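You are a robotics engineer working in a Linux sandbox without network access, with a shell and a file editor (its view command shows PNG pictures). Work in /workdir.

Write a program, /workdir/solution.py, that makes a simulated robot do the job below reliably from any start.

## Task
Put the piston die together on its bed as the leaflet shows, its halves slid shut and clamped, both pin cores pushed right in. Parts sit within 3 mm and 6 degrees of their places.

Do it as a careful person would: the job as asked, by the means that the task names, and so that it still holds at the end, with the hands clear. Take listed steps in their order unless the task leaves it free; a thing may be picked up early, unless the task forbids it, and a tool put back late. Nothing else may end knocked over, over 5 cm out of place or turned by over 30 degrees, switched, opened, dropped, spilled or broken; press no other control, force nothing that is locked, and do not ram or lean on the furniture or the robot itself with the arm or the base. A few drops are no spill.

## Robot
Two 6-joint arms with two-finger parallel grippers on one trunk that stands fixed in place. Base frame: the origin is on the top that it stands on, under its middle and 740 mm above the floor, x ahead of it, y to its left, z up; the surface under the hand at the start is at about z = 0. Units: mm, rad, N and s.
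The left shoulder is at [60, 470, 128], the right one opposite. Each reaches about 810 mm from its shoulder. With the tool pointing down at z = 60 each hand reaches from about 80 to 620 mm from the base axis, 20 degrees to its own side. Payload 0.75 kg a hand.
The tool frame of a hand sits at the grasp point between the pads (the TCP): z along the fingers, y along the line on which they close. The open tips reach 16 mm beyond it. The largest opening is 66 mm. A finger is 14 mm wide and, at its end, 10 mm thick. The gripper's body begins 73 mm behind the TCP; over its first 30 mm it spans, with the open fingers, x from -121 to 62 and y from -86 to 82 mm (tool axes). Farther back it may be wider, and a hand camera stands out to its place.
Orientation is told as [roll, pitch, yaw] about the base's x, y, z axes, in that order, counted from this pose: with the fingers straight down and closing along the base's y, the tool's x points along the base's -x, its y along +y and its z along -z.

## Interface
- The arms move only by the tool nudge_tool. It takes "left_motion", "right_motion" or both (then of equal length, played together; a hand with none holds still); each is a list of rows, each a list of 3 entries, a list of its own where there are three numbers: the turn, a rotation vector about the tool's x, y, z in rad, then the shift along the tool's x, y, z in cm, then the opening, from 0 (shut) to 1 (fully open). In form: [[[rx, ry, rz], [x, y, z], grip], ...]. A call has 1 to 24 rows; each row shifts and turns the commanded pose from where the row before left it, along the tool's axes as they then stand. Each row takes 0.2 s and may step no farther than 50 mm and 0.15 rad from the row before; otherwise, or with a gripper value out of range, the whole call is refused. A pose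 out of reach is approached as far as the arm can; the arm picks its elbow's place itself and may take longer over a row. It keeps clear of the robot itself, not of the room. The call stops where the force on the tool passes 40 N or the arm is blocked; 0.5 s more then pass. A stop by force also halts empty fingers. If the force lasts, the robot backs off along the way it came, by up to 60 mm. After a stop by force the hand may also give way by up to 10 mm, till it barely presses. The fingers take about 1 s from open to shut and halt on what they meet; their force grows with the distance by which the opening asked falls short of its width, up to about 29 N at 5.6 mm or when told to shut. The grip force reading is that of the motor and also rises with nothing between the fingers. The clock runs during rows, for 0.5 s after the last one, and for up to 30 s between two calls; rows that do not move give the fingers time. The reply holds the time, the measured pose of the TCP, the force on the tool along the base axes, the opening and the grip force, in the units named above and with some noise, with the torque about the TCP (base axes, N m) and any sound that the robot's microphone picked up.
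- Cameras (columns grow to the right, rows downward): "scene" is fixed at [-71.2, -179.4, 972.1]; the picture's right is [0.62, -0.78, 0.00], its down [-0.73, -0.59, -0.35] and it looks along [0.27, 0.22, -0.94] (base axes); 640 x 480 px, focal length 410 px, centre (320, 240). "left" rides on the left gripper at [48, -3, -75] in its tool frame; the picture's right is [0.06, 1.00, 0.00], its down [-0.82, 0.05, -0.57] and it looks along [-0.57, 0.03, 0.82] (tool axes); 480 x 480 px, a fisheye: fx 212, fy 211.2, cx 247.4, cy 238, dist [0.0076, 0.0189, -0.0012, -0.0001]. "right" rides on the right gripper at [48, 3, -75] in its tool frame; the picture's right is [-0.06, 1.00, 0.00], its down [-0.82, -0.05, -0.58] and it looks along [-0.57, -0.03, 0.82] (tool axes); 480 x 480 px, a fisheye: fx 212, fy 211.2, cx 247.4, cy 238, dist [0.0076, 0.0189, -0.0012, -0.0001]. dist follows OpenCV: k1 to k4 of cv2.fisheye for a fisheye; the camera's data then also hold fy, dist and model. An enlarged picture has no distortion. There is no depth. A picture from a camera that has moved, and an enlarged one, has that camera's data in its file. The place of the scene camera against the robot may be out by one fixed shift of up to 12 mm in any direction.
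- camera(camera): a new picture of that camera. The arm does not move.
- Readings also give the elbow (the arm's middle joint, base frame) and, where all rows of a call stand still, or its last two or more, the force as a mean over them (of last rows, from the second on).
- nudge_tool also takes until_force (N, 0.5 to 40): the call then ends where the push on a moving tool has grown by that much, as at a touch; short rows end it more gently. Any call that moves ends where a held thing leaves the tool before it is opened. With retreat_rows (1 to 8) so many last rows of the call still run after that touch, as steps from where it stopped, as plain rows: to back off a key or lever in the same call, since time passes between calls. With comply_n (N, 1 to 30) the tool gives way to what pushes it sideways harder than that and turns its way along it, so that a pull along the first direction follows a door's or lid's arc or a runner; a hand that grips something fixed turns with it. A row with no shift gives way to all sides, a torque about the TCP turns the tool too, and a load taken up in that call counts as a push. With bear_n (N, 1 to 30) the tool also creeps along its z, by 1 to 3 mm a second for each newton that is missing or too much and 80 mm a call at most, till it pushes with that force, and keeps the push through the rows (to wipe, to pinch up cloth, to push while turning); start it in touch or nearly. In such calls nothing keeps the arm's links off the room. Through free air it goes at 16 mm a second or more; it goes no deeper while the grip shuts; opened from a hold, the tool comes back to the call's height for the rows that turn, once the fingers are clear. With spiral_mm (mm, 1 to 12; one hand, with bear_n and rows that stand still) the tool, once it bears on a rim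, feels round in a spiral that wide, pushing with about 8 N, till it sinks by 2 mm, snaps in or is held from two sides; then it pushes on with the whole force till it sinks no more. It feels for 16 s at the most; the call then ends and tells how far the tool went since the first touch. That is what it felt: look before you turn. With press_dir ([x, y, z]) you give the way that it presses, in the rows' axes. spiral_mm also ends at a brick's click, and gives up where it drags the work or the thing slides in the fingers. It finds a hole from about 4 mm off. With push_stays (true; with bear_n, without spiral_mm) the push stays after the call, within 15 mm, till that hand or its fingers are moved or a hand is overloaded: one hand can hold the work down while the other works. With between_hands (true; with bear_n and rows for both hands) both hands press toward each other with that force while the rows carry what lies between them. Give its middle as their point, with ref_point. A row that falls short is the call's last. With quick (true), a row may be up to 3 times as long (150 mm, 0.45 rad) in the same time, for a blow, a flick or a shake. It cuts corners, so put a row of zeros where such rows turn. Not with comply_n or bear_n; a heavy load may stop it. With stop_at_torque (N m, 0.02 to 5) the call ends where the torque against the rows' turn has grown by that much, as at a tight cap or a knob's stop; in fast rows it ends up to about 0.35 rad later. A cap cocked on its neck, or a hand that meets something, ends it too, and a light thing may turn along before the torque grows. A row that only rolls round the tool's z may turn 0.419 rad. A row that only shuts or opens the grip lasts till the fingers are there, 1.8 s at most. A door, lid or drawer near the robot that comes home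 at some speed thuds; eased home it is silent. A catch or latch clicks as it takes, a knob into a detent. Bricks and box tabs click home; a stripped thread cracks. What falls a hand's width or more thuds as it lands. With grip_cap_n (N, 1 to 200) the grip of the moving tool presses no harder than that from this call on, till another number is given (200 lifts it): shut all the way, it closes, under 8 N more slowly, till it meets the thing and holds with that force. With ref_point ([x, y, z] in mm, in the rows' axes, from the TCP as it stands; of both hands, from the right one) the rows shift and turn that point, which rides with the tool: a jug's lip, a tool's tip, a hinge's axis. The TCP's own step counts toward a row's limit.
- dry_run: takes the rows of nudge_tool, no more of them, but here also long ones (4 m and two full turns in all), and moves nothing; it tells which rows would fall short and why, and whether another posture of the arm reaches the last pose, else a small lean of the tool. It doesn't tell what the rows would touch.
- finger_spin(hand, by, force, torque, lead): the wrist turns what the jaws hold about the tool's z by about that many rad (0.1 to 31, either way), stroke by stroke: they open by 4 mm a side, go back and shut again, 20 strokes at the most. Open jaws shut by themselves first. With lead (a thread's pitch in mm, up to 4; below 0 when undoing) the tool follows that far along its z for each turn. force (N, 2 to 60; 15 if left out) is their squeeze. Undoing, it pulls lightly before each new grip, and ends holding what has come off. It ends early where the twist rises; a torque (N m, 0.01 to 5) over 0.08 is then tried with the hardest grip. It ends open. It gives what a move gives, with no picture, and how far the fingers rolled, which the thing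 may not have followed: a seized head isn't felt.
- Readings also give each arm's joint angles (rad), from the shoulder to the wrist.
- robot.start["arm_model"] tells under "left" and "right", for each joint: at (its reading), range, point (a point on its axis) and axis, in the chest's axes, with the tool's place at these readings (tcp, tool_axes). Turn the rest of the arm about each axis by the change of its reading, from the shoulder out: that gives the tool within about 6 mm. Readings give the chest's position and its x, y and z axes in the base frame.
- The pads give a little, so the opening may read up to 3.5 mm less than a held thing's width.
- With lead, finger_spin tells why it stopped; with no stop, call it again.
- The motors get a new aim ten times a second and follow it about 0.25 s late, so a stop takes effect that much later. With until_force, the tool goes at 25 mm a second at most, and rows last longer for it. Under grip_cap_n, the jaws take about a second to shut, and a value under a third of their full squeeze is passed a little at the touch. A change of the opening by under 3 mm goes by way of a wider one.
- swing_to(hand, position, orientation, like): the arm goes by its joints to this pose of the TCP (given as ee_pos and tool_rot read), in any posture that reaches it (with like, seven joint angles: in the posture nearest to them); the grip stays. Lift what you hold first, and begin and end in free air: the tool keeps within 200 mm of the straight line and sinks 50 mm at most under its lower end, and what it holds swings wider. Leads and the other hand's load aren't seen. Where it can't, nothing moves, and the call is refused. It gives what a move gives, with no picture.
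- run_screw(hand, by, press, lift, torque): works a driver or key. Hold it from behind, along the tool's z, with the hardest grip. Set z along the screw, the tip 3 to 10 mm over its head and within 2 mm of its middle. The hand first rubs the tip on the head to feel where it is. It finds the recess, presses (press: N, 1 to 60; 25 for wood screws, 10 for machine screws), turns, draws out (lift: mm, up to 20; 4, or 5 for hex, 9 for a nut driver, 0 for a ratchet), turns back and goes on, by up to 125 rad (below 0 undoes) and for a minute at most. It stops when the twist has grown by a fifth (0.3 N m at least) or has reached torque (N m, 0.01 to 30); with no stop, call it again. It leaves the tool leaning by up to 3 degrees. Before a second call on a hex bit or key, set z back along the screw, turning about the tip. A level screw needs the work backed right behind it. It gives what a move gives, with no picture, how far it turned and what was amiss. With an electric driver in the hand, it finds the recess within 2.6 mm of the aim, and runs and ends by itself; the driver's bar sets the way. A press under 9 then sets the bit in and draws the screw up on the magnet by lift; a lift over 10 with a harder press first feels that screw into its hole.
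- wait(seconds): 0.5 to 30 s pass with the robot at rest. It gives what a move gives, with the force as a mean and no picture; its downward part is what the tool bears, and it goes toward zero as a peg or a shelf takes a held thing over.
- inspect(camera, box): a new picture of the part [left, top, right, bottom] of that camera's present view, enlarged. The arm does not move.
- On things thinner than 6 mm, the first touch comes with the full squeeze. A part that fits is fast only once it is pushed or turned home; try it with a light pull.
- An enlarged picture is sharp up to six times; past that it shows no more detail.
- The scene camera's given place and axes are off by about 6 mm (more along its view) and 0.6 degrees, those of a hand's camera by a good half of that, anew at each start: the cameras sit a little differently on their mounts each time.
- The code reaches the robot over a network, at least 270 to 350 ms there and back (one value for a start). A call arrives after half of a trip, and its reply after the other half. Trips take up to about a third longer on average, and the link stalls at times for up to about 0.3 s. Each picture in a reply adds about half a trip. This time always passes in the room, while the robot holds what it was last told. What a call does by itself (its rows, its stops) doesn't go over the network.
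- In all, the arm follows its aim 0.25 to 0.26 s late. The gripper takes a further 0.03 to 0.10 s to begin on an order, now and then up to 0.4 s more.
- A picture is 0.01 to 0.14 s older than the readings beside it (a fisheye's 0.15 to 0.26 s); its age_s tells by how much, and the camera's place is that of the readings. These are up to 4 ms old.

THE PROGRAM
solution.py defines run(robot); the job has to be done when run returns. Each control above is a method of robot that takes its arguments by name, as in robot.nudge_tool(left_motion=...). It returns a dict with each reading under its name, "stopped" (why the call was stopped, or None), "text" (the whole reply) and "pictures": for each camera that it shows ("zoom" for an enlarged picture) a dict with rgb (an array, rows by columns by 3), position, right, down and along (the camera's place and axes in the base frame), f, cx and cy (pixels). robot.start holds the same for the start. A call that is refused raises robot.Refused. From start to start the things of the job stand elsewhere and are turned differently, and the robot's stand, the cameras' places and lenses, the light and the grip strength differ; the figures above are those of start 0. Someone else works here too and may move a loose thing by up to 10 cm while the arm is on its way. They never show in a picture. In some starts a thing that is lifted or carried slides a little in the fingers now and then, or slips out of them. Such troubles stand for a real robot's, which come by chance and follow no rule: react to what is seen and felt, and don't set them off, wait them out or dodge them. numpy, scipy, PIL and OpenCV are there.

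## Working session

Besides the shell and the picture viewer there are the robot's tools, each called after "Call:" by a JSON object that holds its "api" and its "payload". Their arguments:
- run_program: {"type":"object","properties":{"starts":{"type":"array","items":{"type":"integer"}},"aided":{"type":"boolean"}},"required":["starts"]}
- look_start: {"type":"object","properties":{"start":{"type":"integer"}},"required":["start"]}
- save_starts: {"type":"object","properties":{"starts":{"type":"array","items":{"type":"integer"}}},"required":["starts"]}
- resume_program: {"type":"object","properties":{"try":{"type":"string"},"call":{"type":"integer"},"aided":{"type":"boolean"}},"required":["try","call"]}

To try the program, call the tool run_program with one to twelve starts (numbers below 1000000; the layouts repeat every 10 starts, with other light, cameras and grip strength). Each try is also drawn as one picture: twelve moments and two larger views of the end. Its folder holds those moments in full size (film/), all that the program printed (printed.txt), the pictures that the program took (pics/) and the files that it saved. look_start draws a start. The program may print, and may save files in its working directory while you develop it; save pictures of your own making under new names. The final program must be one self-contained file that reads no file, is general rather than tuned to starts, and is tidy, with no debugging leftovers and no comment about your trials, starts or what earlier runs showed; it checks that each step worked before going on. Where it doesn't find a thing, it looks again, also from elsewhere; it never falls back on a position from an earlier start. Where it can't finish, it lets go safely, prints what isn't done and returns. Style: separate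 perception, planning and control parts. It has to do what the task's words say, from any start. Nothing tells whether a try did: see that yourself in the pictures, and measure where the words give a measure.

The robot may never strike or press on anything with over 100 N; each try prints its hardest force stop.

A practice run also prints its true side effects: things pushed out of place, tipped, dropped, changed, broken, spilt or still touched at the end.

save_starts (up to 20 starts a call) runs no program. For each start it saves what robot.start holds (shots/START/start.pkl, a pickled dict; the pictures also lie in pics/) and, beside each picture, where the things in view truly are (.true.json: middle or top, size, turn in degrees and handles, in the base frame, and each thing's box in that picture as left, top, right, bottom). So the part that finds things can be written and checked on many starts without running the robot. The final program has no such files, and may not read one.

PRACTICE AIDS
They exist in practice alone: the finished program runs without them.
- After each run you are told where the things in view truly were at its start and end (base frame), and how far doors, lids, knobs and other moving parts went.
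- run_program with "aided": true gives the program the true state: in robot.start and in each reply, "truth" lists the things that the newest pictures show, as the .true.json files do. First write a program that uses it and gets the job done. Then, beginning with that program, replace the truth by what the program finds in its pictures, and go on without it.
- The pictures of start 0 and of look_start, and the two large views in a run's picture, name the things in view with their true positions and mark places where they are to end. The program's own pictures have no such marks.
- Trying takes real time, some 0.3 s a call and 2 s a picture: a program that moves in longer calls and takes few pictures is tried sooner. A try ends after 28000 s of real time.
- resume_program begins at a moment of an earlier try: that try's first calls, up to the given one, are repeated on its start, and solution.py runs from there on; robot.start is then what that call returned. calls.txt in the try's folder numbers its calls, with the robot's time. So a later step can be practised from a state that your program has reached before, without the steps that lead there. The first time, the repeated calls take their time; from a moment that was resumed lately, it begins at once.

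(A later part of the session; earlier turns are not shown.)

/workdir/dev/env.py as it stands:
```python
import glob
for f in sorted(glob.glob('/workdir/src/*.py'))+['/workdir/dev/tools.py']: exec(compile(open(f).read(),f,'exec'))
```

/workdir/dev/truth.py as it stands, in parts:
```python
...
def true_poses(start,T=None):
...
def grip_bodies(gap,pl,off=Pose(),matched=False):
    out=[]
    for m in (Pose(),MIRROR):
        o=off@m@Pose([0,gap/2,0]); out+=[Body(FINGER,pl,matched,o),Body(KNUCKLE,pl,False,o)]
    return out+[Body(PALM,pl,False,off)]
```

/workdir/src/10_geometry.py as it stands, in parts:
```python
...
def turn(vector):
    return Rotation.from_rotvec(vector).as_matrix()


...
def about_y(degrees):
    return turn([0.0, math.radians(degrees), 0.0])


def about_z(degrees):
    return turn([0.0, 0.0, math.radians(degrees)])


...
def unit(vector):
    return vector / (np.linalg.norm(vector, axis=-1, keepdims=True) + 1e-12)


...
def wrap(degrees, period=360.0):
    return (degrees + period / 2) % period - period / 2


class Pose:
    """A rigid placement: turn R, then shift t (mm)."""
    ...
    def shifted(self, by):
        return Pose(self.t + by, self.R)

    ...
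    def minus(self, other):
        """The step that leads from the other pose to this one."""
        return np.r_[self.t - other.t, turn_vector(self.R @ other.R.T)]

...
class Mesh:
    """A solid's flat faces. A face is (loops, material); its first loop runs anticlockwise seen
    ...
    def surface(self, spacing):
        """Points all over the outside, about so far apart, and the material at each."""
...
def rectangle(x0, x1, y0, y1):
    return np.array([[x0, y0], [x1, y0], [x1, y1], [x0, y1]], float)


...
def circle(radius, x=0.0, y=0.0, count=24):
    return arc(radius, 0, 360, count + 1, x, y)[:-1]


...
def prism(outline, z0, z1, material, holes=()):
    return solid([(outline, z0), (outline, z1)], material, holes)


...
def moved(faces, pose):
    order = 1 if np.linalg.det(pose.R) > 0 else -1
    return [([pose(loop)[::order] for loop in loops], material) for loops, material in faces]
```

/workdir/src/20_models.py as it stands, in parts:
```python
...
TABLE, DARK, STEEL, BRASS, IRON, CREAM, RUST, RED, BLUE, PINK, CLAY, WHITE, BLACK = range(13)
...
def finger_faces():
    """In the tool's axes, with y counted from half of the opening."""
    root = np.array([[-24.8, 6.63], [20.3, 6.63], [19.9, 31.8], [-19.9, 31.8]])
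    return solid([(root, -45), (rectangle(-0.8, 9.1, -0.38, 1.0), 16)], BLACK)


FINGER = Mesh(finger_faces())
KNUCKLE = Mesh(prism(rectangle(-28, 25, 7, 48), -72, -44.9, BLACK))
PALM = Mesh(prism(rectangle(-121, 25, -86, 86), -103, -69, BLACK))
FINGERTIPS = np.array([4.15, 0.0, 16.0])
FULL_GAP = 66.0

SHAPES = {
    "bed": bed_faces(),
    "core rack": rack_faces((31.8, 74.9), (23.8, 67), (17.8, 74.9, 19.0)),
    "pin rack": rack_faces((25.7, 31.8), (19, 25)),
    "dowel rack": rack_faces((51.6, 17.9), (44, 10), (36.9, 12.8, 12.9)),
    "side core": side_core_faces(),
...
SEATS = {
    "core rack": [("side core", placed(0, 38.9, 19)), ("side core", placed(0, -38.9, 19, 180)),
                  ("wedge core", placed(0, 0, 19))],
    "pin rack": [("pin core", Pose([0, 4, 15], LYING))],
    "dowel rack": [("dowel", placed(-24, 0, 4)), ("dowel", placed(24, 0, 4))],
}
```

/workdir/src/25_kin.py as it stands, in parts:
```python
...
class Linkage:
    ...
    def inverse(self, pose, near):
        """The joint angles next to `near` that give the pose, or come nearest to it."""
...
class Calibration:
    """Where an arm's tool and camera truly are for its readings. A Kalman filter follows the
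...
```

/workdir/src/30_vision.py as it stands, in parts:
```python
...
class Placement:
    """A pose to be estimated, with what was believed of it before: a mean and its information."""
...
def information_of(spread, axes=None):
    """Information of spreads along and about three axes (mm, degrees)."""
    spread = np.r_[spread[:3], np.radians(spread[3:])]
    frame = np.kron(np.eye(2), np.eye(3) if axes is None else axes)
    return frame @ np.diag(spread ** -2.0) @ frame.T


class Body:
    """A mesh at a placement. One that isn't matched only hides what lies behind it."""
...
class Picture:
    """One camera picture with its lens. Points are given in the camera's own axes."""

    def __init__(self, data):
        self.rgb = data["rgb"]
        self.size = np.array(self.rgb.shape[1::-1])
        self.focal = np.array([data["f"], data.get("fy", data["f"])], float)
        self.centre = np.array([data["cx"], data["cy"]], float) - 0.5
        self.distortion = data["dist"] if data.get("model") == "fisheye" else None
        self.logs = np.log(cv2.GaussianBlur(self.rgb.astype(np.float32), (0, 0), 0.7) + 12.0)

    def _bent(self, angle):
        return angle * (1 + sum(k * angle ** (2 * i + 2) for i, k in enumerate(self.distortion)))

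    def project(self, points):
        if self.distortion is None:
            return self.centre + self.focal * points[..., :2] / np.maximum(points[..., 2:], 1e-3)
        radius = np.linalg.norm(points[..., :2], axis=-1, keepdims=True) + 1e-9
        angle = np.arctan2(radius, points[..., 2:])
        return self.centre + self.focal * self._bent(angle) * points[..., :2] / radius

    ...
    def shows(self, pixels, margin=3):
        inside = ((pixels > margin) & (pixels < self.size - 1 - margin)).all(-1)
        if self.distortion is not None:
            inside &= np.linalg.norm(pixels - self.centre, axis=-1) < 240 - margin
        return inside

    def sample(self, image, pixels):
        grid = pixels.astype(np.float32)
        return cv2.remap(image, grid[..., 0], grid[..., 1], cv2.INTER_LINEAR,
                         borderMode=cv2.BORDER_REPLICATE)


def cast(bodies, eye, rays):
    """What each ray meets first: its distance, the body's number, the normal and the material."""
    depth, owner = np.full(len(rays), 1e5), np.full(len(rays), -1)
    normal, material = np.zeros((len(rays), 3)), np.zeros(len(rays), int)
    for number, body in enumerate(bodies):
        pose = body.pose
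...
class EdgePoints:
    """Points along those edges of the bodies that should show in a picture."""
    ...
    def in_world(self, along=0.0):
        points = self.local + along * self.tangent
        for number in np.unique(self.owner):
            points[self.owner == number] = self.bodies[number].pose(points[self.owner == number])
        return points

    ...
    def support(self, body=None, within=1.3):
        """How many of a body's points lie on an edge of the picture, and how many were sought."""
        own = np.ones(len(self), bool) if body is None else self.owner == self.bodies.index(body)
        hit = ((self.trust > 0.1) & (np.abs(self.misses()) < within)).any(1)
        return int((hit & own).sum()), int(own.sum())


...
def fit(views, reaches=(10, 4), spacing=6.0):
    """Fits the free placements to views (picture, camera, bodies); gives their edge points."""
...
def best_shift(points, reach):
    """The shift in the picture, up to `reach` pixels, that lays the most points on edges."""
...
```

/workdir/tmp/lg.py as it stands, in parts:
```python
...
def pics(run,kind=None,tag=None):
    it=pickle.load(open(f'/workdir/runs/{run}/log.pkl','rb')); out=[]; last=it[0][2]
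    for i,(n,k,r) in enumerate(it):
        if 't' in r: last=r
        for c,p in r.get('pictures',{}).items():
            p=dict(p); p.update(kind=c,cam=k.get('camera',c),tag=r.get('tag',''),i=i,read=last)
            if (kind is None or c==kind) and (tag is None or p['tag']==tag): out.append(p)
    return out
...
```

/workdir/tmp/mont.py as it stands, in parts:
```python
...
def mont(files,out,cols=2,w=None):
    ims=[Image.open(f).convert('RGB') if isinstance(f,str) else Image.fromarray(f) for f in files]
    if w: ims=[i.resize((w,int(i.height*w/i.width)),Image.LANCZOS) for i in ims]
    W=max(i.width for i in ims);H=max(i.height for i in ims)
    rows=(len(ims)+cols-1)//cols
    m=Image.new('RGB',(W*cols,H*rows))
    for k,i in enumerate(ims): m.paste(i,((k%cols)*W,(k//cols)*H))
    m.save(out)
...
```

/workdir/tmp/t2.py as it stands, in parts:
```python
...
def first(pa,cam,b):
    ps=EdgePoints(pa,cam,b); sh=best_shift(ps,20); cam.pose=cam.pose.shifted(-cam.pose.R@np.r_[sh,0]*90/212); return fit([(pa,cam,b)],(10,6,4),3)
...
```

View /workdir/tmp/a.png

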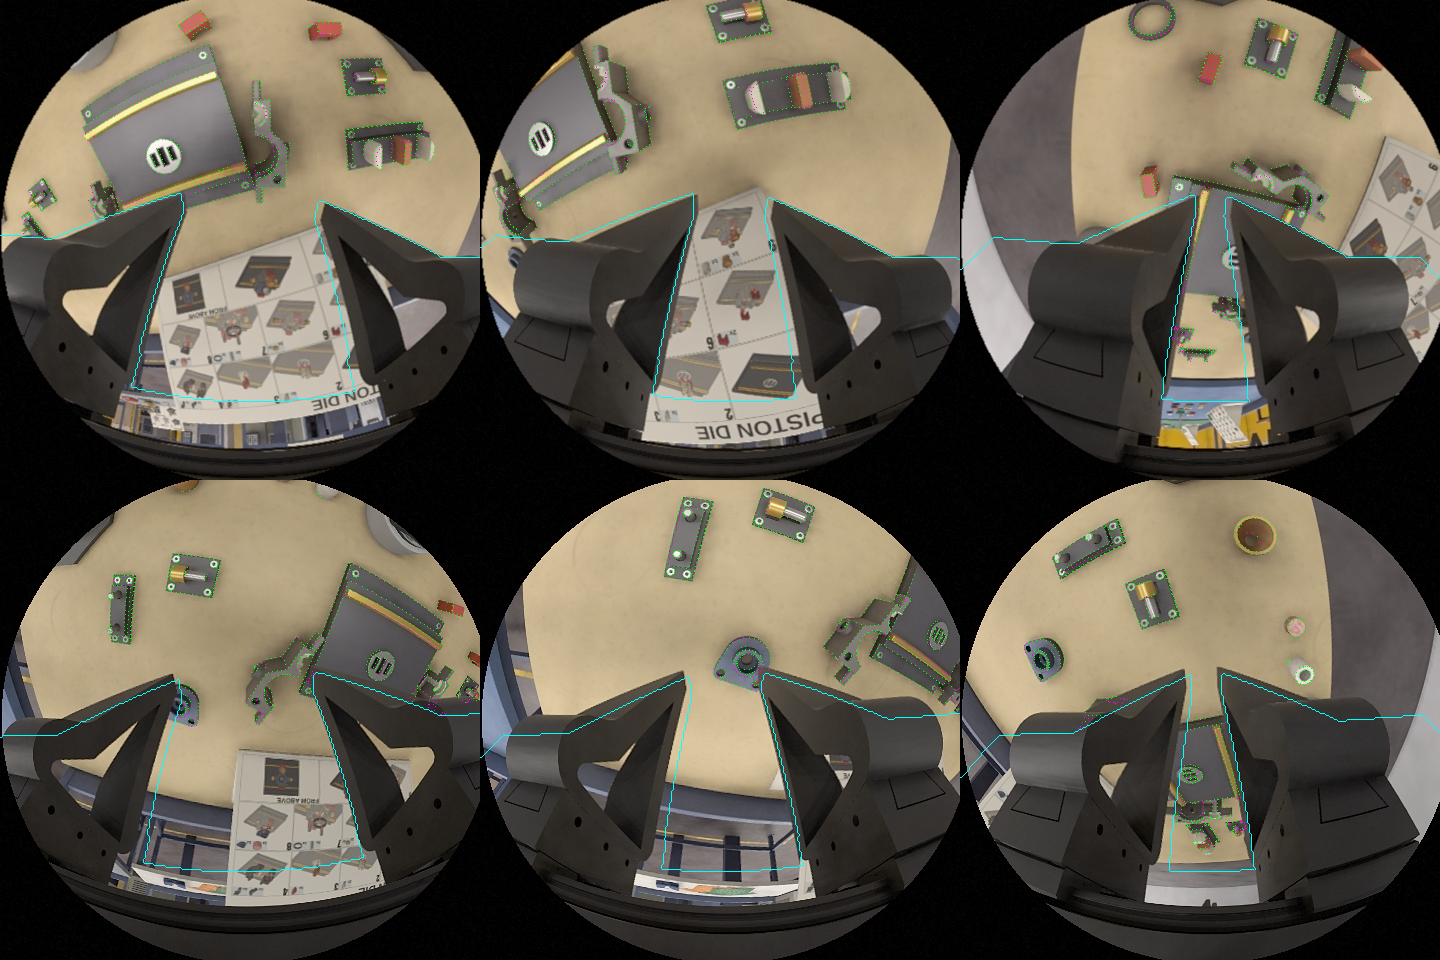

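```bash
cd /workdir; cat > tmp/t10.py <<'E'
exec(open('dev/env.py').read())
import pickle
D=[d for d in pickle.load(open('tmp/colours.pkl','rb')) if d['s'][0]>.6*d['s'][1]]
names='TABLE DARK STEEL BRASS IRON CREAM RUST RED BLUE PINK CLAY WHITE BLACK'.split()
F={m:[] for m in range(13)}; T=[]
for d in D:
    L=np.log(cv2.GaussianBlur(d['rgb'].astype(np.float32),(0,0),.7)+12)[::2,::2]; g=d['g']
    tab=(d['own']<0)&d['ok']&(g[...,0]>-30)&(g[...,0]<340)&(np.abs(g[...,1])<360)&(np.hypot(g[...,0],g[...,1])>90)
    t=np.median(L[tab],0); T.append(np.exp(t)-12); R=L-t
    f=np.stack([R.mean(-1),R[...,0]-R[...,1],R[...,1]-R[...,2]],-1)
    for m in range(13):
        k=tab if m==0 else (d['own']>=0)&(d['own']<d['n'])&(d['mat']==m)&d['ok']
        k=cv2.erode(k.astype(np.uint8),np.ones((3,3) if m==0 else (2,2)))>0
        if k.sum()>3: F[m].append(f[k])
print(np.percentile(T,[0,10,50,90,100],axis=0))
img=np.full((900,1800,3),255,np.uint8)
cols=[(200,180,100),(60,60,60),(0,200,200),(220,180,0),(130,100,130),(0,200,0),(160,60,0),(255,0,0),(0,0,255),(255,120,200),(255,140,0),(150,150,255),(0,0,0)]
for m in range(13):
    a=np.concatenate(F[m]); print(names[m],len(a),*[np.percentile(a[:,k],[5,25,50,75,95]) for k in range(3)])
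    for v in a[np.random.permutation(len(a))[:2500]]:
        cv2.circle(img,(int(300+v[1]*450),int(400-v[2]*450)),1,cols[m],-1); cv2.circle(img,(int(1400+v[2]*450),int(250-v[0]*300)),1,cols[m],-1)
mont([img],'tmp/a.png',1); pickle.dump({m:np.concatenate(F[m]) for m in F},open('tmp/feat.pkl','wb'))
E
python tmp/t10.py
```

```text
[[127.12 108.98  72.84]
 [147.03 126.82  87.74]
 [174.7  147.06 102.7 ]
 [194.87 165.85 118.31]
 [225.91 185.87 132.55]]
TABLE 441368 [-0.28 -0.08  0.01  0.07  0.14] [-0.01 -0.    0.    0.01  0.02] [-0.03 -0.01 -0.    0.01  0.02]
DARK 136172 [-1.08 -0.76 -0.57 -0.36 -0.13] [-0.12 -0.11 -0.1  -0.09 -0.03] [-0.35 -0.34 -0.32 -0.29 -0.16]
STEEL 10524 [-1.16 -0.49 -0.17  0.16  0.42] [-0.15 -0.12 -0.1  -0.09 -0.06] [-0.31 -0.29 -0.28 -0.26 -0.22]
BRASS 9338 [-0.61 -0.36 -0.13  0.12  0.38] [-0.14  0.01  0.07  0.11  0.13] [-0.02  0.2   0.32  0.4   0.47]
IRON 32817 [-1.21 -0.9  -0.58 -0.26  0.02] [-0.08 -0.07 -0.05 -0.02  0.01] [-0.27 -0.25 -0.2  -0.16 -0.09]
CREAM 3922 [-0.31 -0.1   0.09  0.35  0.46] [-0.16 -0.08 -0.06 -0.04 -0.01] [-0.23 -0.19 -0.18 -0.16 -0.14]
RUST 2614 [-0.91 -0.71 -0.36 -0.15 -0.07] [0.24 0.32 0.35 0.37 0.41] [-0.06  0.01  0.04  0.06  0.1 ]
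RED 3566 [-1.   -0.61 -0.39 -0.26 -0.16] [0.42 0.6  0.67 0.75 0.84] [-0.24 -0.21 -0.17 -0.07 -0.01]
BLUE 10698 [-1.34 -0.85 -0.51 -0.35 -0.15] [-0.22 -0.2  -0.18 -0.16 -0.07] [-0.5  -0.47 -0.45 -0.42 -0.23]
PINK 1342 [-0.54 -0.09  0.01  0.09  0.18] [0.14 0.18 0.19 0.21 0.25] [-0.25 -0.24 -0.23 -0.21 -0.11]
CLAY 3988 [-1.31 -0.96 -0.69 -0.42 -0.04] [0.09 0.17 0.22 0.25 0.32] [0.02 0.11 0.14 0.19 0.28]
WHITE 1641 [-0.55 -0.15  0.09  0.3   0.45] [-0.13 -0.1  -0.08 -0.07 -0.04] [-0.26 -0.24 -0.22 -0.19 -0.13]
BLACK 1026 [-0.95 -0.81 -0.71 -0.62 -0.45] [-0.08 -0.07 -0.05 -0.02  0.  ] [-0.27 -0.25 -0.2  -0.14 -0.06]
```

View /workdir/tmp/a.png

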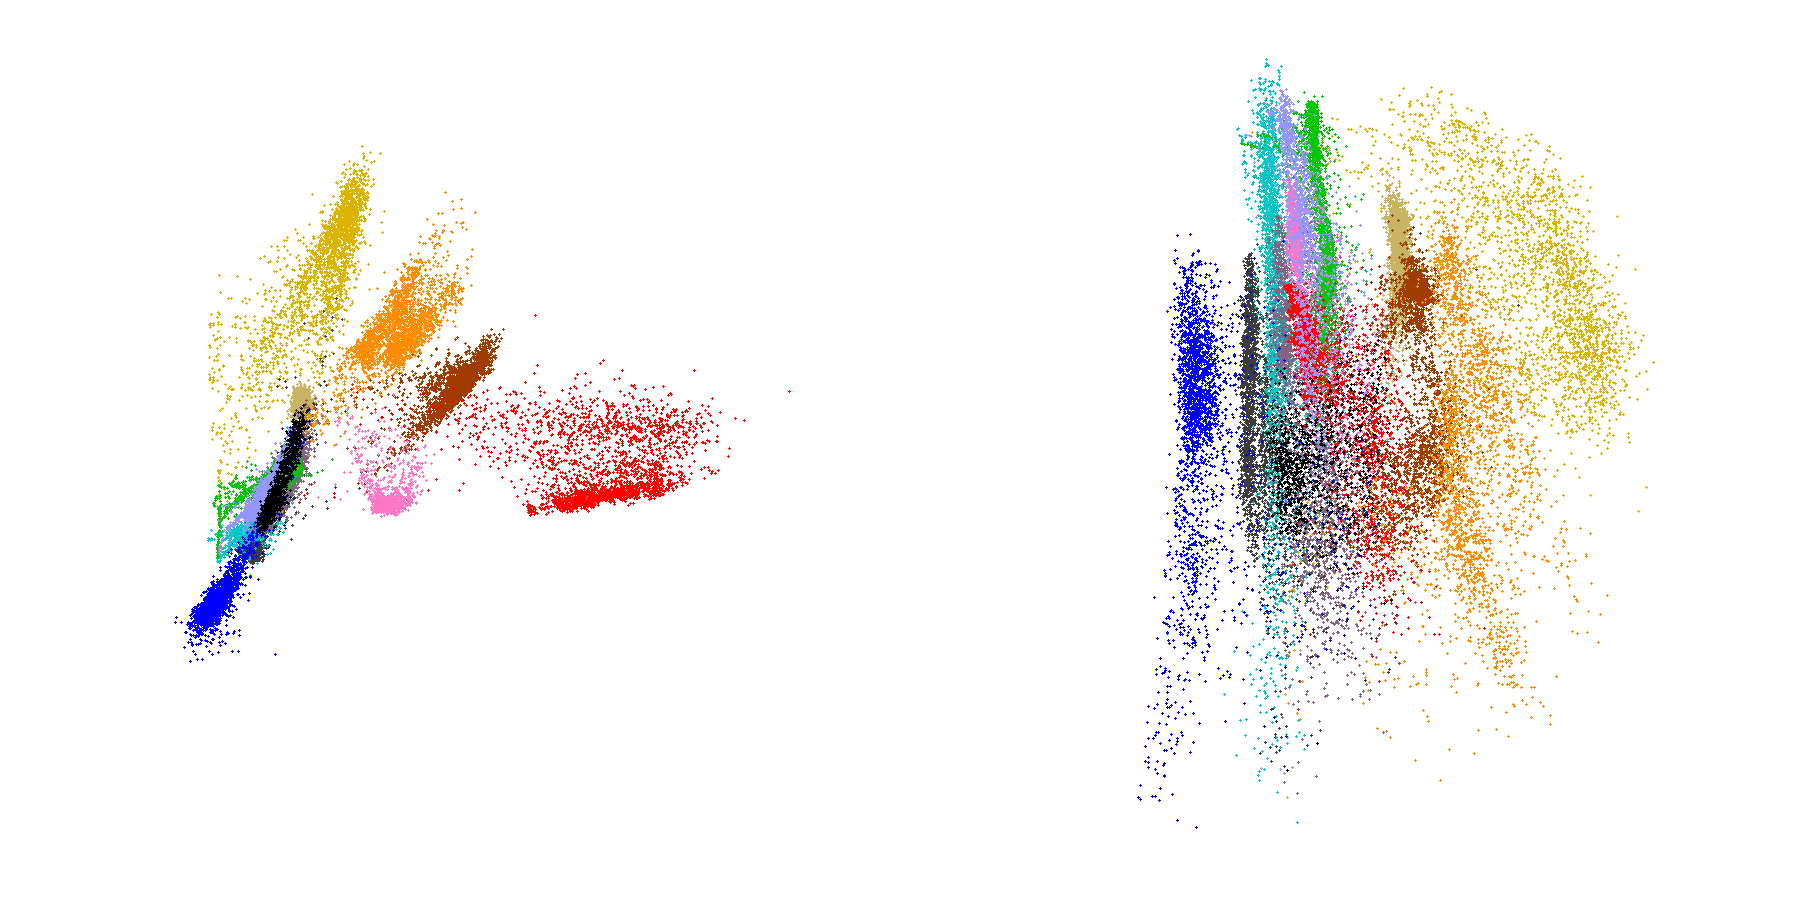

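```bash
cd /workdir; python - <<'E'
s=open('src/20_models.py').read()
s=s.replace('''FINGER = Mesh(finger_faces())
KNUCKLE = Mesh(prism(rectangle(-28, 25, 7, 48), -72, -44.9, BLACK))
PALM = Mesh(prism(rectangle(-121, 25, -86, 86), -103, -69, BLACK))
''','''def leaflet_faces():
    """The origin lies at the middle of the card's foot; it leans away along x."""
    return moved(prism(rectangle(0, 2, -210, 210), 0, 297, CREAM), Pose(R=about_y(26)))


FINGER = Mesh(finger_faces())
KNUCKLE = Mesh(prism(rectangle(-28, 25, 7, 50), -85, -44.9, BLACK))
PALM = Mesh(prism(rectangle(-121, 8, -86, 86), -103, -71, BLACK))
''')
s=s.replace('''SHAPES = {
''','''SHAPES = {
    "leaflet": leaflet_faces(),
''')
s+='''
# Each material's lightness, redness and yellowness against the table's, and how much they vary.
COLOURS = {
    DARK: ((-0.6, -0.10, -0.32), (0.5, 0.05, 0.07)),
    STEEL: ((0.05, -0.11, -0.28), (0.5, 0.06, 0.08)),
    BRASS: ((-0.1, 0.05, 0.32), (0.6, 0.12, 0.18)),
    IRON: ((-0.6, -0.05, -0.20), (0.6, 0.05, 0.08)),
    CREAM: ((0.15, -0.07, -0.18), (0.45, 0.08, 0.06)),
    RUST: ((-0.4, 0.34, 0.03), (0.5, 0.09, 0.09)),
    RED: ((-0.45, 0.67, -0.15), (0.6, 0.22, 0.14)),
    BLUE: ((-0.6, -0.18, -0.45), (0.7, 0.06, 0.07)),
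    PINK: ((0.0, 0.19, -0.22), (0.5, 0.07, 0.08)),
    CLAY: ((-0.65, 0.22, 0.15), (0.7, 0.10, 0.11)),
    WHITE: ((0.15, -0.09, -0.22), (0.4, 0.06, 0.07)),
    BLACK: ((-0.8, -0.06, -0.22), (0.35, 0.05, 0.10)),
}

# How many times a thing repeats itself in a turn about its z (0: it is round).
REPEATS = {"wedge core": 2, "clamp": 2, "dowel rack": 2, "core rack": 2, "pin core": 0, "dowel": 0,
           "ring insert": 0, "foam filter": 0, "pouring cup": 0, "feeder sleeve": 0}


class Kind:
    """A sort of thing: its mesh, and points all over it as it looks when it is sought."""

    def __init__(self, name):
        self.name, self.mesh, self.repeats = name, Mesh(SHAPES[name]), REPEATS.get(name, 1)
        spacing = max(1.6, self.mesh.radius / 70)
        self.points, self.materials = self.mesh.surface(spacing)
        held = [face for part, seat in SEATS.get(name, []) for face in moved(SHAPES[part], seat)]
        self.whole = Mesh(SHAPES[name] + held) if held else self.mesh
        self.looks = self.whole.surface(spacing) if held else (self.points, self.materials)


KINDS = {name: Kind(name) for name in SHAPES}
'''
open('src/20_models.py','w').write(s)
s=open('src/30_vision.py').read()
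s=s.replace('''        self.logs = np.log(cv2.GaussianBlur(self.rgb.astype(np.float32), (0, 0), 0.7) + 12.0)
''','''        self.logs = np.log(cv2.GaussianBlur(self.rgb.astype(np.float32), (0, 0), 0.7) + 12.0)
        red, green, blue = self.logs.transpose(2, 0, 1)
        self.colours = np.dstack([self.logs.mean(2), red - green, green - blue])
        wooden = ((np.abs(self.colours - [5.1, 0.17, 0.34]) < [0.7, 0.13, 0.14])).all(2)
        self.table = np.median(self.colours[wooden], 0) if wooden.sum() > 2000 else table
''').replace('def __init__(self, data):\n        self.rgb','def __init__(self, data, table=(5.0, 0.16, 0.34)):\n        self.rgb')
s=s.replace('''                         borderMode=cv2.BORDER_REPLICATE)
''','''                         borderMode=cv2.BORDER_REPLICATE)

    def likeness(self, pixels, material):
        """How much the colour at a grid of pixels is like the material's, from 0 to 1."""
        middle, spread = COLOURS[material]
        miss = (((self.sample(self.colours, pixels) - self.table - middle) / spread) ** 2).sum(-1)
        return (1 / (1 + (miss / 2) ** 2)).astype(np.float32)
''')
open('src/30_vision.py','w').write(s)
E
cat > src/35_find.py <<'E'
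# =============================================================================================
# Perception: finding things and keeping track of them
# =============================================================================================

# How far a thing's place may be from the last estimate (mm and degrees, along and about x, y, z).
FIXED = (0.15, 0.15, 0.02, 0.01, 0.01, 0.1)
STANDING = (1.5, 1.5, 0.3, 0.2, 0.2, 1.5)
SEATED = (0.4, 0.4, 0.4, 0.7, 0.7, 0.7)
GUESSED = (6.0, 6.0, 0.3, 0.2, 0.2, 10.0)
FREE = (4.0, 4.0, 4.0, 6.0, 6.0, 6.0)


def covariance_of(spread):
    return np.linalg.inv(information_of(spread))


class Thing:
    """A part or fixture on the bench; its pose is None while it isn't known to lie anywhere."""

    def __init__(self, name):
        self.name, self.kind = name, KINDS[name]
        self.pose = self.covariance = self.drift = None

    def put(self, pose, spread, drift):
        self.pose, self.covariance, self.drift = pose, covariance_of(spread), drift

    def body(self, matched=True):
        placement = Placement(self.pose)
        if matched and self.drift is not None:
            placement.information = np.linalg.inv(self.covariance + covariance_of(self.drift))
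        return Body(self.kind.mesh, placement, matched)

    @property
    def centre(self):
        return self.pose(self.kind.mesh.centre)


class View:
    """A picture, the camera's placement, and the bodies that ride with the camera."""

    def __init__(self, picture, camera, riders):
        self.picture, self.camera, self.riders = picture, camera, riders
        self._open = None

    def fixed(self):
        camera = Placement(self.camera.pose)
        return View(self.picture, camera,
                    [Body(body.mesh, camera, False, body.offset) for body in self.riders])

    def with_bodies(self, bodies):
        return self.picture, self.camera, bodies + self.riders

    def pixels(self, points):
        return self.picture.project(self.camera.pose.inverse(points))

    def sees(self, pixels):
        """Whether a grid of pixels lies in the picture and clear of the gripper."""
        if self._open is None:
            grid = np.stack(np.meshgrid(*(np.arange(1.5, n, 4) for n in self.picture.size)), -1)
            pose = self.camera.pose
            owner = cast(self.riders, pose.t, self.picture.rays(grid.reshape(-1, 2)) @ pose.R.T)[1]
            clear = (owner < 0).reshape(grid.shape[:2]).astype(np.float32)
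            self._open = cv2.erode(clear, np.ones((3, 3)))
        return (self.picture.sample(self._open, (pixels - 1.5) / 4) > 0.5) & self.picture.shows(pixels)

    def colour_match(self, body, others):
        """How well the visible surface of a body has its colours, and how much of it is visible."""
        kind_points = body.mesh.points[body.mesh.fans]
        random = np.random.default_rng(0)
        area = np.linalg.norm(np.cross(*(kind_points[:, k] - kind_points[:, 0] for k in (1, 2))), axis=1)
        chosen = kind_points[random.choice(len(area), 400, p=area / area.sum())]
        points = body.pose((random.dirichlet([1, 1, 1], 400)[:, :, None] * chosen).sum(1))
        eye, pixels = self.camera.pose.t, self.pixels(points)
        rays = unit(points - eye)
        on_body = cast([body], eye, rays)[1] == 0
        _, owner, _, materials = cast([body] + others + self.riders, eye, rays)
        seen = (owner == 0) & self.picture.shows(pixels)
        likeness = np.zeros(len(points))
        for material in np.unique(materials[seen]):
            own = seen & (materials == material)
            likeness[own] = self.picture.likeness(pixels[None, own], material)[0]
        return likeness.sum() / max(seen.sum(), 1), seen.sum() / max(on_body.sum(), 1)


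def aim_camera(view, bodies, reach):
    """Turns the camera so that the bodies' edges shift onto the picture's."""
    points = EdgePoints(*view.with_bodies(bodies), 8.0)
    if len(points) > 20:
        middle = points.pixels().mean(0)
        old, new = view.picture.rays([middle, middle + best_shift(points, reach)])
        view.camera.pose = view.camera.pose @ Pose(R=turn(np.cross(new, old)))


def slide_body(view, body, others, reach, normal=None):
    """Shifts a body across the line of sight, or in a plane, onto the picture's edges."""
    points = EdgePoints(*view.with_bodies([body] + others), 4.0)
    if len(points) > 10:
        eye, centre = view.camera.pose.t, points.in_world().mean(0)
        pixel = view.pixels(centre) + best_shift(points, reach)
        ray = view.camera.pose.R @ view.picture.rays([pixel])[0]
        normal = unit(centre - eye) if normal is None else normal
        body.placement.pose = body.placement.pose.shifted(
            eye + ray * ((centre - eye) @ normal) / (ray @ normal) - centre)


class Search:
    """Looks for a kind of thing in a view, by laying its outline over a map of the colours."""

    CELL, TILE = 2.0, 40
    AREA = (-90.0, 550.0, -560.0, 560.0)

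    def __init__(self, view, kind, height):
        self.eye, self.kind, self.height = view.camera.pose.t, kind, height
        x0, x1, y0, y1 = self.AREA
        self.corner = np.array([x0, y0])
        grid = np.stack(np.meshgrid(np.arange(x0, x1, self.CELL), np.arange(y0, y1, self.CELL),
                                    [height], indexing="ij"), -1)[:, :, 0]
        pixels = view.pixels(grid)
        self.seen = view.sees(pixels) & (unit(self.eye - grid)[..., 2] > 0.45)
        materials, counts = np.unique(kind.looks[1], return_counts=True)
        self.main = materials[counts.argmax()]
        self.maps = {m: np.where(self.seen, view.picture.likeness(pixels, m), np.float32(0.3))
                     for m in materials}

    def _templates(self, pose, reach):
        """For each material, weights that reward it where it should show and not round about."""
        points, materials = pose(self.kind.looks[0]), self.kind.looks[1]
        order = np.argsort(points[:, 2])
        flat = self.eye + (points - self.eye) * ((self.height - self.eye[2])
                                                 / (points[:, 2:] - self.eye[2]))
        cells = np.rint((flat[order, :2] - pose(self.kind.whole.centre)[:2]) / self.CELL)
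        cells = np.clip(cells.astype(int) + reach, 0, 2 * reach)
        shown = np.zeros((2 * reach + 1,) * 2, np.uint8)
        shown[cells[:, 0], cells[:, 1]] = materials[order]
        outline = cv2.morphologyEx((shown > 0).astype(np.uint8), cv2.MORPH_CLOSE, np.ones((2, 2)))
        halo = cv2.dilate(outline, np.ones((9, 9))) > cv2.dilate(outline, np.ones((3, 3)))
        counts = {m: (shown == m).sum() for m in self.maps}
        total = sum(math.sqrt(count) for count in counts.values())
        weights = {m: (shown == m) / (math.sqrt(count) * total) for m, count in counts.items() if count}
        weights[self.main] = weights.get(self.main, 0) - halo / halo.sum()
        return weights

    def matches(self, turns, floor):
        """(score, pose) of the best place in each tile for each turn, the best first."""
        kind, tile, found = self.kind, self.TILE, []
        reach = int(1.25 * kind.whole.radius / self.CELL) + 6
        padded = {m: np.pad(image, reach, constant_values=0.3) for m, image in self.maps.items()}
        size = max(3, int(kind.whole.radius / self.CELL))
        dense = cv2.blur(self.maps[self.main] * self.seen, (size, size))
        for i, j in np.ndindex(*(np.array(dense.shape) // tile)):
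            if dense[i * tile:(i + 1) * tile, j * tile:(j + 1) * tile].max() < 0.2:
                continue
            window = np.s_[i * tile:(i + 1) * tile + 2 * reach, j * tile:(j + 1) * tile + 2 * reach]
            middle = self.corner + self.CELL * tile * np.array([i + 0.5, j + 0.5])
            for R in turns:
                pose = Pose(np.r_[middle - (R @ kind.whole.centre)[:2],
                                  floor - (kind.whole.points @ R[2]).min()], R)
                score = sum(cv2.matchTemplate(padded[m][window], weights.astype(np.float32), cv2.TM_CCORR)
                            for m, weights in self._templates(pose, reach).items())
                cell = np.array(np.unravel_index(score.argmax(), score.shape))
                found.append((float(score.max()), pose.shifted(np.r_[(cell - tile / 2) * self.CELL, 0])))
        return sorted(found, key=lambda match: -match[0])


def turns_of(kind, rest=np.eye(3), span=360.0):
    """The different turns of a thing that rests this way up."""
    upright = abs(rest[2, 2]) > 0.9
    if upright and kind.repeats == 0:
        return [rest]
    span = min(span, 360.0 / kind.repeats if upright else 360.0)
    count = math.ceil(span / np.clip(800 / kind.whole.radius, 6, 20))
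    return [about_z(span * ((k + 0.5) / count - 0.5)) @ rest for k in range(count)]


def candidates(views, kind, turns, floor=0.0, count=4):
    """The likeliest distinct (score, pose, view) of a kind of thing in the views."""
    height = floor + np.ptp(kind.whole.points @ turns[0][2]) / 2
    found = sorted(((score, pose, view) for view in views
                    for score, pose in Search(view, kind, height).matches(turns, floor)[:40]),
                   key=lambda match: -match[0])
    best = []
    for score, pose, view in found:
        apart = [pose.minus(other) for _, other, _ in best]
        if score > 0.15 and all(np.linalg.norm(step[:3]) > 15 or np.linalg.norm(step[3:]) > 0.6
                                for step in apart):
            best.append((score, pose, view))
    return best[:count]


def judge(views, mesh, placement, others, reaches=(8, 4, 3)):
    """Fits a body to views whose cameras are known. Gives its share of edges that are found
    and how well its colours match, in the views that show enough of it."""
    body = Body(mesh, placement)
    views = [view.fixed() for view in views]
    views = [view for view in views if view.colour_match(body, others)[1] > 0.25]
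    if not views:
        return 0.0, 0.0
    point_sets = fit([view.with_bodies([body] + others) for view in views], reaches, 3.0)
    hit, sought = np.sum([points.support(body) for points in point_sets], 0)
    colour, visible = np.array([view.colour_match(body, others) for view in views]).T
    return hit / max(sought, 15), float(colour @ visible / max(visible.sum(), 1e-6))
E
cat > tmp/t11.py <<'E'
exec(open('dev/env.py').read()); exec(open('dev/truth.py').read())
import time
D=pickle.load(open('tmp/colours.pkl','rb')); k=0
for st in range(20,30):
    run=f'008_start{st}'; S=pickle.load(open(f'runs/{run}/log.pkl','rb'))[0][2]; V={}
    for h in ('left','right'):
        C=Calibration(S,h); V[h]=[]
        for p in pics(run,h):
            if p['i']==0: continue
            d=D[k]; k+=1; cam=Placement(Pose(*d['cam']))
            if d['s'][0]>.6*d['s'][1]: V[h].append(View(Picture(p),cam,grip_bodies(p['read'][h+'_finger_gap'],cam,C.mount.inverse)))
    if str(st) not in sys.argv[1:]: continue
    TP=true_poses(st)
    for h,names in (('left',['bed','leaflet','core rack','pin rack','left half','clamp','ring insert']),('right',['dowel rack','pin rack','right half','crown die','foam filter','pouring cup','feeder sleeve'])):
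        for n in names:
            if not V[h]: continue
            t=time.time(); K=KINDS[n]; cs=candidates(V[h],K,turns_of(K,span=40 if n in('bed','leaflet') else 360),count=3); t1=time.time()-t; out=''
            for sc,pose,v in cs:
                pl=Placement(pose,GUESSED); e,c=judge(V[h],K.whole,pl,[])
                err=min([(np.linalg.norm(pl.pose.t-p.t),wrap(pl.pose.yaw-p.yaw,360/max(1,K.repeats))) for m,p in TP if m==n]+[(999,0)])
                out+=f' | {sc:.2f} e{e:.2f} c{c:.2f} '+(f'OK({err[0]:.1f},{err[1]:.0f})' if err[0]<4 else f'@{pl.pose.t[0]:.0f},{pl.pose.t[1]:.0f},{pl.pose.yaw:.0f}')
            print(st,n.ljust(13),f'{t1:.1f}s {time.time()-t-t1:.1f}s',out)
E
OMP_NUM_THREADS=1 OPENBLAS_NUM_THREADS=1 python tmp/t11.py 20 26 27
```

```text
20 bed           9.0s 0.9s  | 0.61 e0.86 c0.75 OK(0.3,0) | 0.43 e0.29 c0.55 @169,50,0 | 0.37 e0.27 c0.60 @199,50,-11
20 leaflet       2.9s 0.3s  | 0.16 e0.26 c0.66 @401,60,9 | 0.16 e0.50 c0.70 @417,47,12 | 0.16 e0.60 c0.70 @409,95,11
20 core rack     17.0s 0.8s  | 0.68 e0.86 c0.67 OK(0.3,-0) | 0.30 e0.15 c0.37 @446,179,-92 | 0.29 e0.17 c0.39 @460,172,80
20 pin rack      9.8s 0.5s  | 0.65 e0.89 c0.68 OK(0.2,-0) | 0.58 e0.68 c0.51 OK(0.2,1) | 0.47 e0.85 c0.68 OK(0.2,-0)
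20 left half     16.5s 0.9s  | 0.50 e0.83 c0.65 OK(0.9,-0) | 0.36 e0.26 c0.47 @208,211,164 | 0.34 e0.23 c0.49 @250,162,-52
20 clamp         0.7s 0.4s  | 0.77 e0.78 c0.81 OK(0.9,-1) | 0.73 e0.95 c0.72 OK(0.5,0) | 0.61 e0.31 c0.59 OK(1.6,44)
20 ring insert   0.9s 0.5s  | 0.41 e0.73 c0.65 OK(0.4,-5) | 0.36 e0.31 c0.52 @281,344,-1 | 0.32 e0.49 c0.60 @489,90,-4
20 dowel rack    5.2s 0.5s  | 0.72 e0.91 c0.69 OK(0.3,-0) | 0.53 e0.53 c0.71 @110,3,-90 | 0.49 e0.53 c0.68 @110,4,90
20 pin rack      8.7s 0.7s  | 0.65 e0.97 c0.69 OK(0.2,0) | 0.50 e0.88 c0.69 OK(0.2,-0) | 0.42 e0.18 c0.42 @160,-239,-146
20 right half    14.9s 0.6s  | 0.59 e0.83 c0.75 OK(0.5,0) | 0.40 e0.39 c0.64 @200,159,-160 | 0.38 e0.41 c0.68 @237,215,20
20 crown die     0.9s 0.6s  | 0.65 e0.81 c0.66 OK(0.7,1) | 0.64 e0.33 c0.61 @374,-232,104 | 0.64 e0.39 c0.64 @374,-220,-108
20 foam filter   0.3s 0.1s  | 0.80 e1.00 c0.72 OK(0.7,8)
20 pouring cup   0.3s 0.1s  | 0.64 e0.91 c0.81 OK(0.2,32)
20 feeder sleeve 0.6s 0.3s  | 0.77 e1.00 c0.82 OK(0.4,-24) | 0.45 e0.31 c0.62 @456,-98,-0 | 0.41 e0.09 c0.97 @449,-72,0
26 bed           9.5s 1.0s  | 0.56 e0.92 c0.68 OK(0.3,0) | 0.43 e0.29 c0.51 @253,50,-0 | 0.41 e0.32 c0.56 @169,50,0
26 leaflet       4.1s 0.3s  | 0.17 e0.38 c0.55 @391,30,15 | 0.17 e0.46 c0.59 @373,64,9 | 0.17 e0.27 c0.61 @405,58,5
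26 core rack     22.0s 0.8s  | 0.62 e0.88 c0.63 OK(0.4,0) | 0.30 e0.27 c0.35 @456,212,75 | 0.28 e0.29 c0.32 @225,331,85
26 pin rack      11.1s 0.6s  | 0.62 e0.93 c0.66 OK(0.3,0) | 0.55 e0.74 c0.56 OK(0.8,1) | 0.47 e0.88 c0.66 OK(0.3,-0)
26 left half     20.4s 0.7s  | 0.55 e0.91 c0.70 OK(0.8,-0) | 0.35 e0.32 c0.52 @142,-155,-98 | 0.33 e0.31 c0.53 @149,240,156
26 clamp         0.5s 0.2s  | 0.74 e0.90 c0.73 OK(0.3,1) | 0.72 e0.98 c0.77 OK(0.5,-0) | 0.61 e0.40 c0.67 OK(2.9,33)
26 ring insert   1.1s 0.5s  | 0.58 e0.81 c0.65 OK(0.5,-32) | 0.38 e0.48 c0.65 @425,148,0 | 0.35 e0.48 c0.65 @424,144,0
26 dowel rack    5.4s 0.6s  | 0.70 e0.89 c0.69 OK(0.1,-0) | 0.53 e0.49 c0.68 @109,4,-90 | 0.49 e0.47 c0.65 @109,4,90
26 pin rack      6.1s 0.4s  | 0.64 e0.92 c0.67 OK(0.2,0) | 0.49 e0.86 c0.67 OK(0.1,-0) | 0.41 e0.17 c0.39 @160,-241,-142
26 right half    10.9s 0.4s  | 0.64 e0.80 c0.75 OK(0.7,1) | 0.41 e0.37 c0.79 @164,191,-171 | 0.40 e0.34 c0.75 @183,240,7
26 crown die     0.8s 0.5s  | 0.65 e0.74 c0.66 OK(0.5,0) | 0.64 e0.31 c0.63 @360,-207,87 | 0.63 e0.40 c0.62 @364,-192,-120
26 foam filter   0.2s 0.1s  | 0.74 e1.00 c0.68 OK(0.4,-18)
26 pouring cup   0.2s 0.1s  | 0.56 e0.87 c0.78 OK(0.4,20)
26 feeder sleeve 0.4s 0.2s  | 0.58 e1.00 c0.75 OK(0.4,16) | 0.52 e0.27 c0.79 @331,-46,-0 | 0.40 e0.21 c0.94 @490,115,0
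27 bed           6.7s 0.6s  | 0.54 e0.89 c0.77 OK(0.1,0) | 0.38 e0.23 c0.63 @196,-52,-10 | 0.36 e0.27 c0.56 @169,-50,0
27 leaflet       0.7s 0.0s 
27 core rack     12.5s 0.5s  | 0.71 e0.86 c0.70 OK(0.4,-0) | 0.31 e0.31 c0.26 @234,231,86 | 0.27 e0.15 c0.41 OK(1.1,30)
27 pin rack      6.3s 0.4s  | 0.66 e0.93 c0.72 OK(0.2,-0) | 0.53 e0.74 c0.51 OK(0.9,1) | 0.49 e0.89 c0.71 OK(0.2,0)
27 left half     7.7s 0.6s  | 0.55 e0.85 c0.68 OK(0.7,-1) | 0.37 e0.28 c0.54 @297,158,170 | 0.32 e0.30 c0.58 @307,154,167
27 clamp         0.5s 0.3s  | 0.63 e0.93 c0.74 OK(0.2,-0) | 0.60 e0.87 c0.76 OK(0.2,3) | 0.57 e0.83 c0.76 OK(0.2,0)
27 ring insert   0.5s 0.4s  | 0.68 e0.80 c0.76 OK(0.5,13) | 0.33 e0.28 c0.51 @171,237,-1 | 0.31 e0.24 c0.45 @282,324,6
27 dowel rack    4.0s 0.2s  | 0.60 e0.52 c0.79 @110,-96,-90 | 0.60 e0.94 c0.65 OK(0.2,-0) | 0.59 e0.53 c0.78 @110,-96,90
27 pin rack      6.3s 0.4s  | 0.67 e0.92 c0.71 OK(0.2,0) | 0.50 e0.87 c0.71 OK(0.3,0) | 0.49 e0.69 c0.45 OK(1.5,-1)
27 right half    11.2s 0.5s  | 0.53 e0.80 c0.77 OK(0.9,-0) | 0.40 e0.27 c0.65 @301,-123,142 | 0.37 e0.29 c0.56 @366,-141,6
27 crown die     1.0s 0.5s  | 0.70 e0.84 c0.71 OK(0.1,0) | 0.69 e0.64 c0.64 OK(0.4,82) | 0.68 e0.39 c0.66 @357,-316,-81
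27 foam filter   0.4s 0.2s  | 0.82 e1.00 c0.73 OK(0.5,32) | 0.15 e0.48 c0.01 @121,-137,0
27 pouring cup   0.2s 0.1s  | 0.69 e0.84 c0.87 OK(0.4,6) | 0.16 e0.27 c0.66 @-13,-321,0
27 feeder sleeve 0.4s 0.3s  | 0.68 e1.00 c0.86 OK(0.5,-24) | 0.64 e0.16 c0.96 @466,-280,0 | 0.52 e0.12 c0.95 @482,-187,-0
```

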